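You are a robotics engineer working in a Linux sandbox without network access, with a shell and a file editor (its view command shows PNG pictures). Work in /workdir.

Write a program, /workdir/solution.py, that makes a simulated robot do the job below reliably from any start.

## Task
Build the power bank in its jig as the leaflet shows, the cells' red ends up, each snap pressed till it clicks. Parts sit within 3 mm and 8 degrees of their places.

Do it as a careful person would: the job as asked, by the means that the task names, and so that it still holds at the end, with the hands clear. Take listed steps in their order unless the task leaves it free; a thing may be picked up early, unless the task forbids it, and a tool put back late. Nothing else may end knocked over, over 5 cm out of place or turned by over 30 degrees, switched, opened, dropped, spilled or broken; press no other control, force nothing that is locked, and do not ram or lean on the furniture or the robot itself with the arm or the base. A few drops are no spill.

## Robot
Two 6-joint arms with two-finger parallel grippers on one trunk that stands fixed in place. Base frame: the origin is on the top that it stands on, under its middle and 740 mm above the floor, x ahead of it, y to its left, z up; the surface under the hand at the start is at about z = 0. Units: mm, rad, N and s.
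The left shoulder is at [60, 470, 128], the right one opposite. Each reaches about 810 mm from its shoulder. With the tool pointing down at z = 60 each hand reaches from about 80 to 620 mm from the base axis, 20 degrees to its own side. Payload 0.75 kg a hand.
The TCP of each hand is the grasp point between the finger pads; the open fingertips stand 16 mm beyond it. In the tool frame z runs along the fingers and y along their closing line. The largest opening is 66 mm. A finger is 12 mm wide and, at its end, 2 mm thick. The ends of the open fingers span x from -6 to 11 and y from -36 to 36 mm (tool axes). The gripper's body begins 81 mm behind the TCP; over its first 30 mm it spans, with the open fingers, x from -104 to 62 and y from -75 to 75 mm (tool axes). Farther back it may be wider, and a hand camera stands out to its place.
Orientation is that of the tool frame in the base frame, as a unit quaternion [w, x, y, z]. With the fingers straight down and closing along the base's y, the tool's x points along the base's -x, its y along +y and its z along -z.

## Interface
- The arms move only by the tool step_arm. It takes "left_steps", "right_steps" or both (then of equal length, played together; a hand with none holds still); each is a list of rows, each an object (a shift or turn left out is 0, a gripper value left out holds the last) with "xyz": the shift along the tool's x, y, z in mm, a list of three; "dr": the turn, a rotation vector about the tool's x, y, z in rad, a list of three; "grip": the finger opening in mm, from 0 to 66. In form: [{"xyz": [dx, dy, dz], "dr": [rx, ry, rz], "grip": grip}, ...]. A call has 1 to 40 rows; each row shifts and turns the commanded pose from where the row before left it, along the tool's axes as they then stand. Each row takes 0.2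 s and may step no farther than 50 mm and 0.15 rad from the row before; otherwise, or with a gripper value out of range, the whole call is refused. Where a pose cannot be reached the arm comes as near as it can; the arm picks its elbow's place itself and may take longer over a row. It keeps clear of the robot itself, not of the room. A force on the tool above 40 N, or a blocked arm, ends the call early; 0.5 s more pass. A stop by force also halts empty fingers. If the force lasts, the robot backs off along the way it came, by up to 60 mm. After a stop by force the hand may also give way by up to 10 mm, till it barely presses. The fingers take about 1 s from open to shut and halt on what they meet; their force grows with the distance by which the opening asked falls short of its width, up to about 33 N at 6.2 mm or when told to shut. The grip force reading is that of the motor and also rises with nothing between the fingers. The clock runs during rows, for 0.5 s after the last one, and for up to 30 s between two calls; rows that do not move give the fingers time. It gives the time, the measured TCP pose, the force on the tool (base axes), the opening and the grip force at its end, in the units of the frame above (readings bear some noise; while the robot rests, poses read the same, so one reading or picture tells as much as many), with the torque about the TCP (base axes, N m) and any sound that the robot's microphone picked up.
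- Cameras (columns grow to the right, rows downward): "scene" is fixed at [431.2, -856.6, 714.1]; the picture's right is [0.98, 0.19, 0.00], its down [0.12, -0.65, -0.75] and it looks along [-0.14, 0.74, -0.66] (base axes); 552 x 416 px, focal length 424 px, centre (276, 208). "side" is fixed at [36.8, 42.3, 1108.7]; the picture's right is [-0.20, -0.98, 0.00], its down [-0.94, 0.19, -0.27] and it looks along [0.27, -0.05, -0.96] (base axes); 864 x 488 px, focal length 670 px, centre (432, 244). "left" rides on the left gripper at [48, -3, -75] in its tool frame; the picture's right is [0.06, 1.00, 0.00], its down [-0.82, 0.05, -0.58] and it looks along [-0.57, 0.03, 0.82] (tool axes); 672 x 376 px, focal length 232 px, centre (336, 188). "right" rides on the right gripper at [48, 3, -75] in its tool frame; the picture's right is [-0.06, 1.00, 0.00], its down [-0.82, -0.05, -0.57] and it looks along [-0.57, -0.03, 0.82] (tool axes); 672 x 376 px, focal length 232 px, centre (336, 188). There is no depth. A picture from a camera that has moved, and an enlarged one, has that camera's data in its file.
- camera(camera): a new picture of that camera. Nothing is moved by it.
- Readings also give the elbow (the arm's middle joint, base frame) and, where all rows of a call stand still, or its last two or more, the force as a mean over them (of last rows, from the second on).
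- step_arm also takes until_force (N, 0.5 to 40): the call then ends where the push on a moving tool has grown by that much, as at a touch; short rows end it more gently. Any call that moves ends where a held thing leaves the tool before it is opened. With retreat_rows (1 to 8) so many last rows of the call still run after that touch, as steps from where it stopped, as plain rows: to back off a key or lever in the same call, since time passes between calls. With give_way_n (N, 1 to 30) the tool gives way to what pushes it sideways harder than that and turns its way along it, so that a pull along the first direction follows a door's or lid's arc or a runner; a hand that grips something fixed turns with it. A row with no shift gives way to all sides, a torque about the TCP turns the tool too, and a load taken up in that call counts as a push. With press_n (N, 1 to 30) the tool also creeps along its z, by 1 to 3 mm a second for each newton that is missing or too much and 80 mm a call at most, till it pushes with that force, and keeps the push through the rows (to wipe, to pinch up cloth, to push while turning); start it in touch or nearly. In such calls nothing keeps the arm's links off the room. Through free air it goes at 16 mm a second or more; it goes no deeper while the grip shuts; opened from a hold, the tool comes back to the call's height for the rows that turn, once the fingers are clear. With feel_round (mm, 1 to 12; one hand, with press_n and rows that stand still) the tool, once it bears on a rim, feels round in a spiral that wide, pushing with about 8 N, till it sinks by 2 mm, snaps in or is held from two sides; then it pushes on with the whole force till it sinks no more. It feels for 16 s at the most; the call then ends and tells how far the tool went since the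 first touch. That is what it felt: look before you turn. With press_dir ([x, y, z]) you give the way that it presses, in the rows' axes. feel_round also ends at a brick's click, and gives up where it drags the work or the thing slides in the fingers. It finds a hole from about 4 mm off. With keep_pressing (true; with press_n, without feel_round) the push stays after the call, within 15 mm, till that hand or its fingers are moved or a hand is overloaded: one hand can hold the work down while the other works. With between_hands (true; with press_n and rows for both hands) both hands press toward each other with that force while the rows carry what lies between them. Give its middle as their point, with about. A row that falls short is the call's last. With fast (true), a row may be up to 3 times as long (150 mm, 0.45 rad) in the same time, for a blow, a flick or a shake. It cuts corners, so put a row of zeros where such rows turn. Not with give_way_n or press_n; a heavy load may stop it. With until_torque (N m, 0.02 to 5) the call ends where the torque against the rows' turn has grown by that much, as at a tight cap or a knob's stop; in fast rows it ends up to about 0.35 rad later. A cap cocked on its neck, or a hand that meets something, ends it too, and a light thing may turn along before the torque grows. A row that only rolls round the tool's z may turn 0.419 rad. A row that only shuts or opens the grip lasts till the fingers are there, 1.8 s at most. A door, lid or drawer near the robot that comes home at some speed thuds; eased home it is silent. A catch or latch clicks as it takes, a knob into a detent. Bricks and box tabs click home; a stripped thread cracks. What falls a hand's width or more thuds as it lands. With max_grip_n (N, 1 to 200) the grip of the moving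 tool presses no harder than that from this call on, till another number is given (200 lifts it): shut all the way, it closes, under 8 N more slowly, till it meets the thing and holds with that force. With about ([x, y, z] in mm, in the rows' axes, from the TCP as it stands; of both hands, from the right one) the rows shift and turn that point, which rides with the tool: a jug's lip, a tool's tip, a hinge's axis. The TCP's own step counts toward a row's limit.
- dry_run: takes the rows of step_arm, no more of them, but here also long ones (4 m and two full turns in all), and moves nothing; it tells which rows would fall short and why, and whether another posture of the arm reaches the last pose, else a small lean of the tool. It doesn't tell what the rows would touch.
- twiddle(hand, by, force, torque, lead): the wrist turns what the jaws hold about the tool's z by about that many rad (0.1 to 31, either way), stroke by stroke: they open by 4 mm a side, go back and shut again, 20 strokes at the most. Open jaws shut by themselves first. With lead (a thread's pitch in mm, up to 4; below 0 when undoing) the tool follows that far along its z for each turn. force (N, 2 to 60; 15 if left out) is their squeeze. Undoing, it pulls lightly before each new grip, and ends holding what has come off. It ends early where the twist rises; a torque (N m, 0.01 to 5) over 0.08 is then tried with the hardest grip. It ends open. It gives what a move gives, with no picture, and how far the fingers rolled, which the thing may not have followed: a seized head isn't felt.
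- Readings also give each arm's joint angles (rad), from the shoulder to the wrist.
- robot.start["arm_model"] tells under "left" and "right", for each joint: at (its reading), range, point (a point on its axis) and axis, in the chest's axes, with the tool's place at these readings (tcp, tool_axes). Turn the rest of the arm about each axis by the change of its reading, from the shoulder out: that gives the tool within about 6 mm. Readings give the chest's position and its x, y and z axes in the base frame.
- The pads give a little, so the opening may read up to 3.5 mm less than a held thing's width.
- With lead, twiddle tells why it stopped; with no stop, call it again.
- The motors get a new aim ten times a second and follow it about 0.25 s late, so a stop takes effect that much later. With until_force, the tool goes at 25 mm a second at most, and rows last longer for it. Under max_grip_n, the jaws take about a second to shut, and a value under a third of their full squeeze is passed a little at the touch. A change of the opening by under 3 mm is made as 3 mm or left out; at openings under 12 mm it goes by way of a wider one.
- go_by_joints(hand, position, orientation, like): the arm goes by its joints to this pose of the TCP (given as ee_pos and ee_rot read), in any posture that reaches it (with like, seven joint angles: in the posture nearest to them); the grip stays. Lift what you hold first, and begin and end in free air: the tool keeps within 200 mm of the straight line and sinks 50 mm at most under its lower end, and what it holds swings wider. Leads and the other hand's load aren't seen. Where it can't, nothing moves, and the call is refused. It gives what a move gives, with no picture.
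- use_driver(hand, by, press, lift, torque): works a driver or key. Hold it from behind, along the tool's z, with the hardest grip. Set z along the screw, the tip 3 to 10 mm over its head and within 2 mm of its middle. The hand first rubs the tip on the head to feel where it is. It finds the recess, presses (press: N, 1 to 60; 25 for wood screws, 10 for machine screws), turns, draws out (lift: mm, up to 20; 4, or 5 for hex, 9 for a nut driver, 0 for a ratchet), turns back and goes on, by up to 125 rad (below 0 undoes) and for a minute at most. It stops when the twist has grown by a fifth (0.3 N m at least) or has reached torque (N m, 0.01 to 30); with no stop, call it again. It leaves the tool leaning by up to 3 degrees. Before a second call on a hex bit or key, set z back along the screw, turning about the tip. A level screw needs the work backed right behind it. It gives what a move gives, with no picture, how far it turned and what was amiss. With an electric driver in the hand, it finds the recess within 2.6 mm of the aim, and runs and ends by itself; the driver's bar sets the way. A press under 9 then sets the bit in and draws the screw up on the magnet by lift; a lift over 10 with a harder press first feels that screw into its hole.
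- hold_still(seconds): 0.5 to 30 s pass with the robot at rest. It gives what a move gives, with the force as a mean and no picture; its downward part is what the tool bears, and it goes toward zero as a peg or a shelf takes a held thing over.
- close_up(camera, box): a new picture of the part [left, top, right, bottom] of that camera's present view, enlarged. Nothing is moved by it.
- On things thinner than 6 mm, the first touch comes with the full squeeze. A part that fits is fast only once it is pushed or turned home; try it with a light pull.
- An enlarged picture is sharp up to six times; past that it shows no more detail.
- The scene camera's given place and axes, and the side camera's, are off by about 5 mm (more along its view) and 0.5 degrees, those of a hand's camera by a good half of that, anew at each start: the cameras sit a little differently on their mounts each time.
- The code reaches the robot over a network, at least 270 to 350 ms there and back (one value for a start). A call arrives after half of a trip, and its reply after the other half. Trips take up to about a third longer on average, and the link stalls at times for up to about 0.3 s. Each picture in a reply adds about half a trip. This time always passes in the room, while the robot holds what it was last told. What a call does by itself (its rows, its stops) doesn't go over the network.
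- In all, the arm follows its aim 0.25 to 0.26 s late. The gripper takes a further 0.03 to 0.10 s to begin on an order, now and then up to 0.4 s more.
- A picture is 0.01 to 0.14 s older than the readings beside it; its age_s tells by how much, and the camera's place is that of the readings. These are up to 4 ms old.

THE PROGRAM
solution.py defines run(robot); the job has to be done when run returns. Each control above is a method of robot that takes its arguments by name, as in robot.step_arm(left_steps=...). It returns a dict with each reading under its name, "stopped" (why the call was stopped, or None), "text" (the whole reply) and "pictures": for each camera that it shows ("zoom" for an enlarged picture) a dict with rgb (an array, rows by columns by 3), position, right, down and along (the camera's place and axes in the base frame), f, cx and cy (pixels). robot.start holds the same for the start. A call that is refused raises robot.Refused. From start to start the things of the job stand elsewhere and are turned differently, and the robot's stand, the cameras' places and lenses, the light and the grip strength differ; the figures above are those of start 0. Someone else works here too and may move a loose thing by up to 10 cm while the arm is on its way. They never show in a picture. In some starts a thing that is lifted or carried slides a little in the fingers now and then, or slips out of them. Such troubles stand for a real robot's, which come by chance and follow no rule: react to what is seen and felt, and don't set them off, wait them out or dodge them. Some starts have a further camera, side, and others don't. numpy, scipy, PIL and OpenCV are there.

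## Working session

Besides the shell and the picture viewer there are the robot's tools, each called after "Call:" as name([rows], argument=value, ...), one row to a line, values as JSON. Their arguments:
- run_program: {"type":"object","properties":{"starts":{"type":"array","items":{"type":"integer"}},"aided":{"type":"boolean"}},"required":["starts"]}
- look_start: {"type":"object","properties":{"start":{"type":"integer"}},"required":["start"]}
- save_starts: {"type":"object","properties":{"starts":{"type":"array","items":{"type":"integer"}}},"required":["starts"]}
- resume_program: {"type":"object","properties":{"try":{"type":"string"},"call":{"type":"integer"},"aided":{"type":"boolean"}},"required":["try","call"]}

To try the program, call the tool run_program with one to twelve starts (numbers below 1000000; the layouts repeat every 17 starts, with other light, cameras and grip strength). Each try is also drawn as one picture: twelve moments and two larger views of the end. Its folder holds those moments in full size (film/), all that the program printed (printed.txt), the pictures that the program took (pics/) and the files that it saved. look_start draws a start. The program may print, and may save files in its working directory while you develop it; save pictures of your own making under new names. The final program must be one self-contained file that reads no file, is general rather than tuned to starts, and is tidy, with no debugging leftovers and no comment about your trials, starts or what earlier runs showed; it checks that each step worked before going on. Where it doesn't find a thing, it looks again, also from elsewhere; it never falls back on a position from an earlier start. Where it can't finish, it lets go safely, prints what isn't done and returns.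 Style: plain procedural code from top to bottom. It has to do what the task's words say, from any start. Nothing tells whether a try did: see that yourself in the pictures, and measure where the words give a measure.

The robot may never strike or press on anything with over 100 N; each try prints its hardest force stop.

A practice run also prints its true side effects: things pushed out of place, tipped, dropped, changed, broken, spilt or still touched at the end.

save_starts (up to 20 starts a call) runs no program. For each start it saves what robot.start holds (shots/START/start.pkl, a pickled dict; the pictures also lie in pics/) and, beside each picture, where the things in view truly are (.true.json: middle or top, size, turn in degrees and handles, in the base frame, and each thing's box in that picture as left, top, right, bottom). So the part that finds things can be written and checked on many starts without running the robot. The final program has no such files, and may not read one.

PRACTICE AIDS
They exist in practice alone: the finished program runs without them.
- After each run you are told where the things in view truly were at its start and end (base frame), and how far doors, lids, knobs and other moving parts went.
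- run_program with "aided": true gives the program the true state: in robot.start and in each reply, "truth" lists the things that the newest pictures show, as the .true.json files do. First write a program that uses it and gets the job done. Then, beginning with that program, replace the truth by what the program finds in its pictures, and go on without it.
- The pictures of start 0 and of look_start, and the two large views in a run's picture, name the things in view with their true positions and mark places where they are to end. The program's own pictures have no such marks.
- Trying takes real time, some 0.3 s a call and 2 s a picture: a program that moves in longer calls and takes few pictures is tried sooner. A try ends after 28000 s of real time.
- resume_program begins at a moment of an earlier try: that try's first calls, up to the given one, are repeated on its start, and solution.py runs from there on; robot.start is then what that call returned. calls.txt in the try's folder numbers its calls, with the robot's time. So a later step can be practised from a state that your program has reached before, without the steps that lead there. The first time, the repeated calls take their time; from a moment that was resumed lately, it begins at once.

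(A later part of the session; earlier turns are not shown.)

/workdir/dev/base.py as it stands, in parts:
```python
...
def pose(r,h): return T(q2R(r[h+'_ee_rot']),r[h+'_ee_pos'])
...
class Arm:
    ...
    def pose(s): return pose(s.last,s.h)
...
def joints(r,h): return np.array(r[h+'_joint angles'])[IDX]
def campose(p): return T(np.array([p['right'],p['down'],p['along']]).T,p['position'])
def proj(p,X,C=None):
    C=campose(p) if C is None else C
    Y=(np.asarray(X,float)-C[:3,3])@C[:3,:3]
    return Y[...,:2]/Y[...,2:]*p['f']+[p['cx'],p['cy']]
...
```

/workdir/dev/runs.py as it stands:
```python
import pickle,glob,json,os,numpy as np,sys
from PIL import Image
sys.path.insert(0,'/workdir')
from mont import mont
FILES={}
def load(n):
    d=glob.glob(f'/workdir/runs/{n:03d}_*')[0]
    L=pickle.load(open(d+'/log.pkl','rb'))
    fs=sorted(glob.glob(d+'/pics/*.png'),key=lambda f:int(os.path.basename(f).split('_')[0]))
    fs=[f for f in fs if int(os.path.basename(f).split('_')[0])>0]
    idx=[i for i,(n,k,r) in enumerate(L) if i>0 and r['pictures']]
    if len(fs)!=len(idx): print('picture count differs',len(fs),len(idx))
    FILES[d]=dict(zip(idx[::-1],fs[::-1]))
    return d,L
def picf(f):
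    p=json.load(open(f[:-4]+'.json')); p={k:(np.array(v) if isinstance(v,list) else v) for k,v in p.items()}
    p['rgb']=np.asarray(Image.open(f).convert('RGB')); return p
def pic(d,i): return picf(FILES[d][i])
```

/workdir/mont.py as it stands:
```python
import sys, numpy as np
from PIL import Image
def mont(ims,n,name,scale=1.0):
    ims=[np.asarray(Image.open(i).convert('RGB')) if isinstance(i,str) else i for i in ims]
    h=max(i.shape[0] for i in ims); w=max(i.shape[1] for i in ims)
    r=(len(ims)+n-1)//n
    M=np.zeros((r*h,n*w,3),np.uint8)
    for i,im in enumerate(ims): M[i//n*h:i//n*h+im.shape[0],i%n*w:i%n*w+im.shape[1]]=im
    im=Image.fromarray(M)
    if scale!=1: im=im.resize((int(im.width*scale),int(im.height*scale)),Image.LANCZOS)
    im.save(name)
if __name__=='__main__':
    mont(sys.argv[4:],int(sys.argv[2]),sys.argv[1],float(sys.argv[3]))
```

View /workdir/view/a.png

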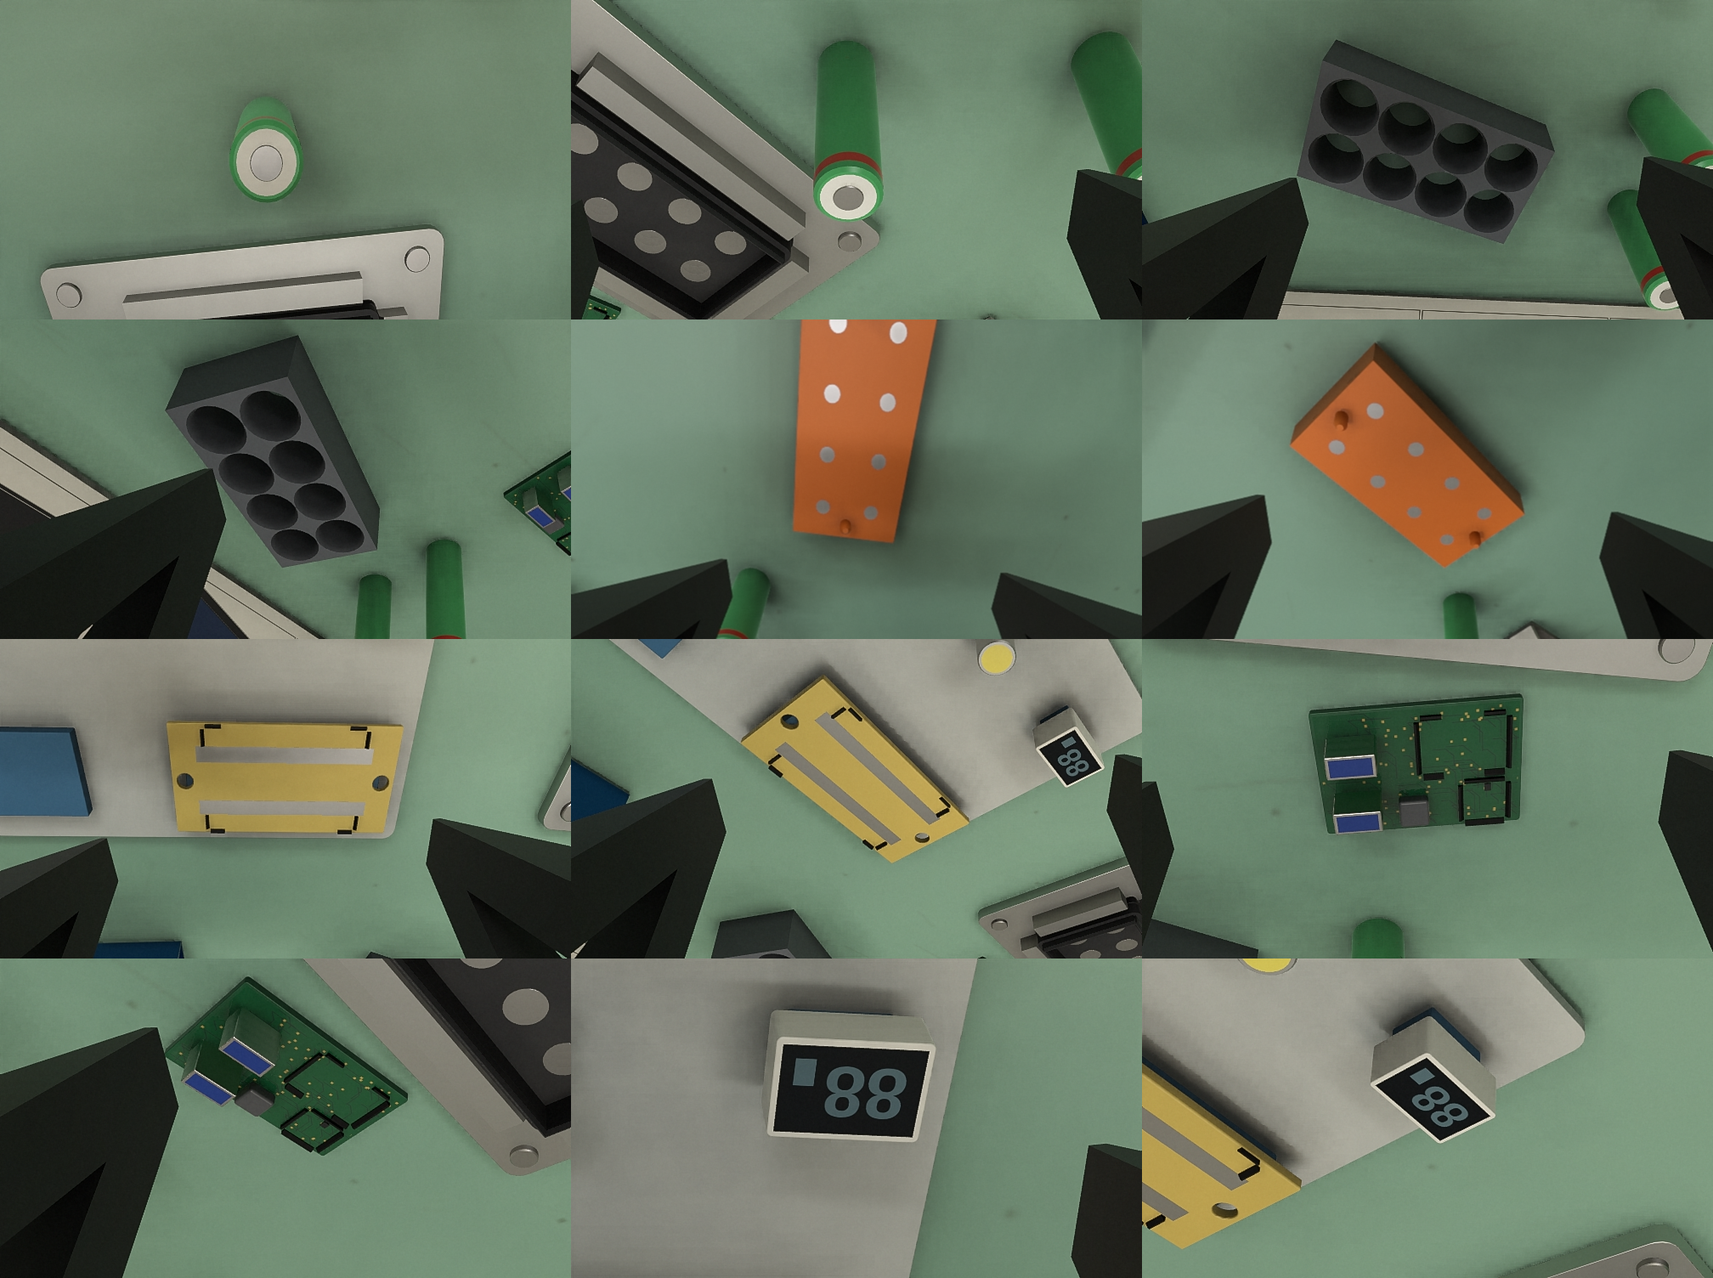

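View /workdir/view/b.png

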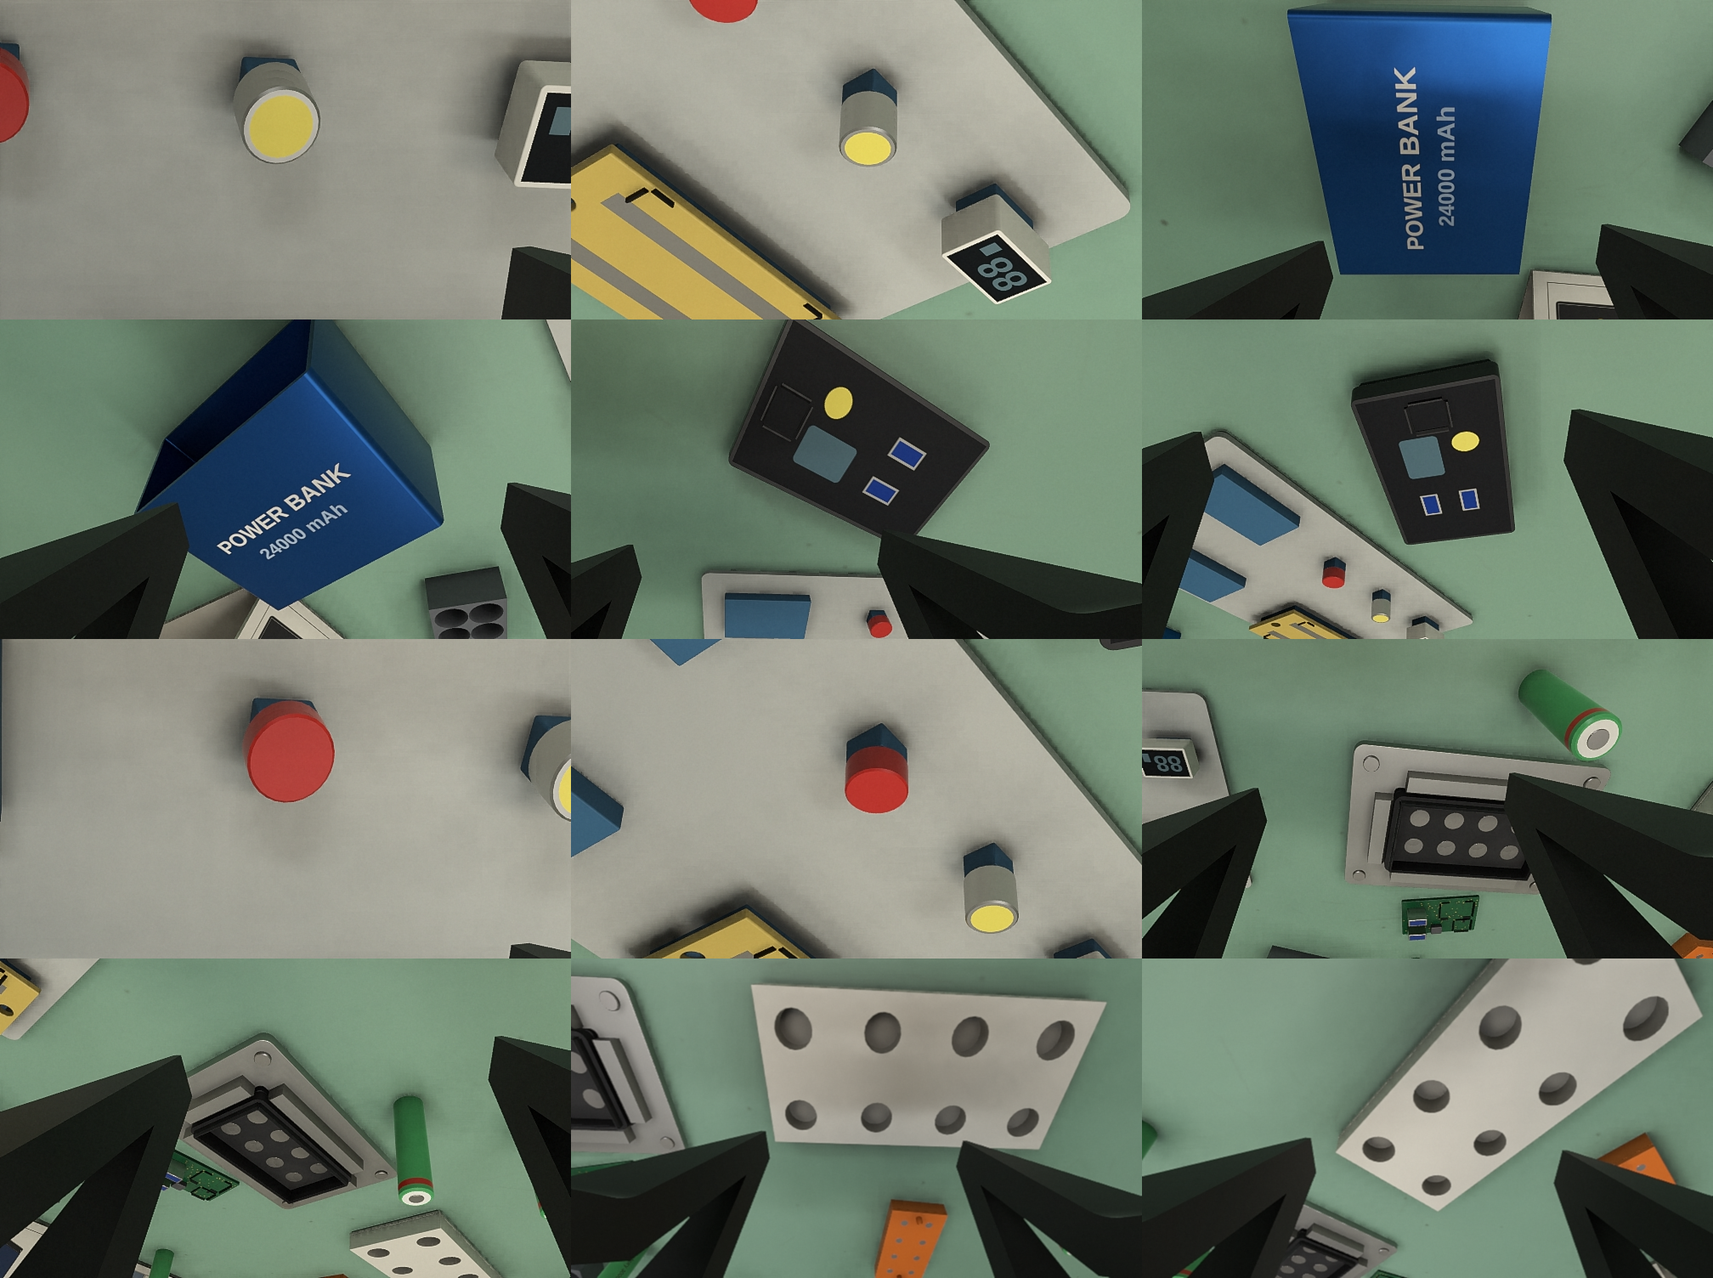

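```bash
cd /workdir; cat > dev/cal1.py <<'E'
import sys; sys.path.insert(0,'/workdir/dev')
from runs import *; from base import *
import cv2, itertools
np.set_printoptions(precision=2,suppress=True,linewidth=200)
GRID=np.array([[(i-1.5)*21.5,(j-.5)*21.5,0] for j in range(2) for i in range(4)])
def discs(p):
    g=p['rgb'].astype(np.float32).mean(2); out=[]
    for th in (70,90,110):
        cs,_=cv2.findContours((cv2.GaussianBlur(g,(0,0),.7)>th).astype(np.uint8),cv2.RETR_LIST,cv2.CHAIN_APPROX_NONE)
        for c in cs:
            if len(c)<20 or len(c)>300: continue
            e=cv2.fitEllipse(c); a=cv2.contourArea(c)
            if abs(a/(np.pi*e[1][0]*e[1][1]/4)-1)>.02 or e[1][0]/e[1][1]<.45: continue
            m=np.zeros(g.shape,np.uint8); cv2.ellipse(m,(e[0],(e[1][0]+8,e[1][1]+8),e[2]),1,-1)
            m2=np.zeros(g.shape,np.uint8); cv2.ellipse(m2,(e[0],(e[1][0]+4,e[1][1]+4),e[2]),1,-1)
            bg=np.median(g[(m>0)&(m2==0)]); fg=g[int(e[0][1]),int(e[0][0])]
            if bg>75 or fg<bg+35 or np.percentile(g[(m>0)&(m2==0)],95)>bg+20: continue
            w=np.clip(((g-bg)/(fg-bg)-.25)*2,0,1)*m2; yy,xx=np.indices(g.shape)
            u=np.array([(w*xx).sum(),(w*yy).sum()])/w.sum()+.5
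            if all(np.linalg.norm(u-o)>5 for o in out): out.append(u)
    return np.array(out)
def solve(p,J):
    u=discs(p)
    if len(u)<6: return None
    C=campose(p); pr=proj(p,GRID@J[:3,:3].T+J[:3,3]); best=None
    for a in u:
        for b in pr:
            dd=np.linalg.norm((pr+a-b)[:,None]-u,axis=2); s=np.minimum(dd.min(1),15).sum()+.02*np.linalg.norm(a-b)
            if best is None or s<best[0]: best=(s,dd)
    dd=best[1]; ok=dd.min(1)<15
    if ok.sum()<8: return None
    K=np.array([[p['f'],0,p['cx']],[0,p['f'],p['cy']],[0,0,1]]); X=inv(C)@J
    _,r,t=cv2.solvePnP(GRID[ok],u[dd.argmin(1)][ok],K,None,lg(X[:3,:3]).reshape(3,1).copy(),X[:3,3].reshape(3,1).copy(),True)
    X=T(rv(r.ravel()),t.ravel()); err=proj(p,GRID[ok],inv(X))-u[dd.argmin(1)][ok]
    return X,np.sqrt((err**2).mean())
if __name__=='__main__':
    d,L=load(6)
    p=pic(d,13); J=T(Rz(-90*D),[286,40,8]); X,e=solve(p,J); J=campose(p)@X; print(J,e)
    J=T(Rz(np.arctan2(J[1,0],J[0,0])),J[:3,3]*[1,1,0]+[0,0,8])
    data=[]
    for i,(n,k,r) in enumerate(L):
        if n=='close_up' and r['tag'][0]=='cal':
            p=pic(d,i); s=solve(p,J); h=r['tag'][1]
            if s is None: continue
            Ct=J@inv(s[0]); C=campose(p); rr=L[i-1][2]; P=pose(rr,h); Pt=Ct@inv(C)@P
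            print(h[0],i,round(s[1],2),Pt[:3,3]-P[:3,3],lg(Pt[:3,:3]@P[:3,:3].T)/D,lg(P[:3,:3].T@Pt[:3,:3])/D,joints(rr,h))
            data.append((h,i,Ct,C,P,joints(rr,h)))
    pickle.dump((J,data),open('/workdir/dev/cal6.pkl','wb'))
E
python3 dev/cal1.py
```

```text
Traceback (most recent call last):
  File "/workdir/dev/cal1.py", line 38, in <module>
    p=pic(d,13); J=T(Rz(-90*D),[286,40,8]); X,e=solve(p,J); J=campose(p)@X; print(J,e)
                                                ~~~~~^^^^^
  File "/workdir/dev/cal1.py", line 23, in solve
    u=discs(p)
  File "/workdir/dev/cal1.py", line 13, in discs
    if abs(a/(np.pi*e[1][0]*e[1][1]/4)-1)>.02 or e[1][0]/e[1][1]<.45: continue
           ~^^~~~~~~~~~~~~~~~~~~~~~~~~
ZeroDivisionError: float division by zero
```

```bash
cd /workdir; sed -i 's/if abs(a\/(np.pi/if e[1][0]<3 or abs(a\/(np.pi/; s/-1)>.02 or/-1)>.04 or/' dev/cal1.py; sed -i 's/p=pic(d,13); J=T(Rz(-90\*D),\[286,40,8\])/p=picf("\/workdir\/runs\/003_start4\/pics\/007_zoom.png"); J=T(Rz(-90*D),[312,45,8])/; s/bg>75/bg>90/' dev/cal1.py; python3 dev/cal1.py
```

```text
[[ -0.     1.     0.   313.76]
 [ -1.    -0.     0.    43.01]
 [  0.    -0.     1.    11.76]
 [  0.     0.     0.     1.  ]] 0.023427968951963335
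r 70 0.04 [-1.24 -0.35 -1.07] [ 0.3  -1.27 -0.81] [ 1.41 -0.48  0.38] [ 1.21  0.18  1.69  0.02  0.93 -0.19]
r 74 0.02 [-0.06 -2.68 -2.1 ] [ 0.55 -2.04 -1.1 ] [-1.48 -1.45  1.16] [ 1.21  0.29  1.45 -0.09  1.39  1.8 ]
r 76 0.02 [-0.59 -1.37  0.22] [ 1.45 -1.95 -0.94] [-1.44 -1.56  1.52] [ 1.41  0.39  1.22 -0.39  1.52  1.7 ]
r 80 0.03 [ 0.15 -2.78 -1.58] [ 0.92 -2.08 -1.23] [-1.36 -1.68  1.43] [ 1.29  0.36  1.24 -0.17  1.53  1.65]
r 90 0.02 [-0.05 -2.01 -1.85] [ 0.72 -1.92 -1.5 ] [-0.15 -2.06  1.47] [ 1.32  0.43  1.09 -0.09  1.55  1.11]
r 92 0.02 [-0.45 -1.8  -1.67] [ 0.9  -1.92 -1.33] [-0.33 -2.07  1.36] [ 1.34  0.43  1.14 -0.14  1.49  1.16]
r 126 0.03 [-1.68 -2.87 -4.35] [ 0.22 -1.35 -2.08] [-1.35 -1.39  1.56] [1.3  0.78 0.51 0.28 1.65 1.8 ]
l 134 0.03 [ -4.28 -14.84  -2.6 ] [-0.16 -3.77 -0.16] [-3.7  -0.68 -0.34] [ 1.1   0.56  0.91 -0.05  1.8  -0.34]
l 136 0.02 [ -3.4  -15.92  -2.05] [-0.23 -3.37 -0.69] [ 2.26 -2.54  0.59] [1.12 0.55 1.16 0.   1.47 1.78]
l 138 0.02 [ -3.36 -15.55  -2.67] [-0.17 -3.27 -0.55] [ 1.1  -3.08  0.59] [1.12 0.55 1.15 0.07 1.47 1.42]
l 150 0.02 [ -5.02 -17.48   1.59] [-0.46 -3.17 -0.91] [-0.18 -3.2   0.91] [ 1.2   0.31  1.32 -0.28  1.34  0.94]
l 156 0.01 [ -4.08 -16.65  -0.28] [-0.55 -3.28 -0.23] [ 2.52 -2.14 -0.43] [ 1.21  0.59  0.81 -0.26  1.82  1.86]
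l 166 0.04 [ -3.27 -14.74  -1.8 ] [-0.11 -3.74 -0.78] [-3.71  0.85  0.35] [ 1.07  0.45  1.24 -0.07  1.54 -0.75]
l 170 0.02 [ -3.9  -16.04  -1.43] [-0.34 -3.24 -0.62] [ 1.26 -3.01  0.56] [ 1.16  0.49  1.18 -0.04  1.48  1.45]
l 174 0.02 [ -3.88 -16.34  -1.61] [-0.16 -3.33 -0.15] [ 1.2  -3.11 -0.05] [ 1.13  0.63  0.84 -0.08  1.69  1.44]
l 180 0.16 [ -1.86 -15.59  -1.19] [-0.31 -2.55 -0.44] [2.45 0.66 0.6 ] [1.13 0.61 1.03 0.02 1.44 2.84]
l 182 0.02 [ -4.39 -16.72  -0.5 ] [-0.5  -3.27 -0.13] [ 2.42 -2.19 -0.54] [ 1.21  0.67  0.7  -0.26  1.85  1.84]
l 184 0.05 [ -2.44 -14.59  -2.48] [-0.08 -3.24 -0.8 ] [ 2.6  -1.82  1.04] [1.06 0.44 1.34 0.11 1.33 1.99]
```

```bash
cd /workdir; cat > dev/rect.py <<'E'
import sys; sys.path.insert(0,'/workdir/dev')
from runs import *; from base import *
import cv2
def rect(p,P,w,h,s,C=None,grid=5,gain=1.0,gamma=1.0):
    """P: pose of plane; +-w, +-h mm; s px/mm"""
    xs=(np.arange(int(2*w*s))+.5)/s-w; ys=h-(np.arange(int(2*h*s))+.5)/s
    X,Y=np.meshgrid(xs,ys); W=np.stack([X,Y,0*X],-1)@P[:3,:3].T+P[:3,3]
    u=(proj(p,W,C)-.5).astype(np.float32)
    im=cv2.remap(p['rgb'],u[...,0],u[...,1],cv2.INTER_CUBIC)
    im=np.clip(255*(im/255.*gain)**gamma,0,255).astype(np.uint8)
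    if grid:
        for x in np.arange(-(w//grid)*grid,w+.1,grid):
            for y in np.arange(-(h//grid)*grid,h+.1,grid):
                a,b=int((x+w)*s),int((h-y)*s); c=(255,0,255) if x%10==0 and y%10==0 else (0,255,255)
                cv2.line(im,(a-1,b),(a+1,b),c,1);cv2.line(im,(a,b-1),(a,b+1),c,1)
            if x%10==0: cv2.putText(im,str(int(x)),(int((x+w)*s)-8,12),0,.4,(255,255,0),1)
        for y in np.arange(-(h//10)*10,h+.1,10): cv2.putText(im,str(int(y)),(2,int((h-y)*s)+4),0,.4,(255,255,0),1)
    return im
def back(p,u,z,C=None):
    C=campose(p) if C is None else C
    u=np.asarray(u,float); d=np.concatenate([(u-[p['cx'],p['cy']])/p['f'],np.ones(u.shape[:-1]+(1,))],-1)@C[:3,:3].T
    return C[:3,3]+d*((z-C[2,3])/d[...,2:])
E
python3 -c "
import sys; sys.path.insert(0,'dev')
from rect import *
d,L=load(6)
J=T(Rz(-90.2*D),[313.76,43.0,11.76])
p=picf('runs/003_start4/pics/007_zoom.png')
o=[rect(p,J,75,55,5.6)]
off=np.array([1.5,1.0,3.8])
for i,c,y,w,h,s,g in [(6,[352,-144,14],-86,52,30,8,1),(7,[401,53,2],100,35,25,12,.7),(11,[188,-254,15],-109,56,35,7.5,.5),(5,[456,299,16],-5,52,30,8,1),(4,[487,-46,26],72,52,30,8,.6)]:
    o.append(rect(pic(d,i),T(Rz(y*D),np.array(c)+off),w,h,s,gamma=g))
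mont(o,2,'view/a.png')
"
```

```text
(no output)
```

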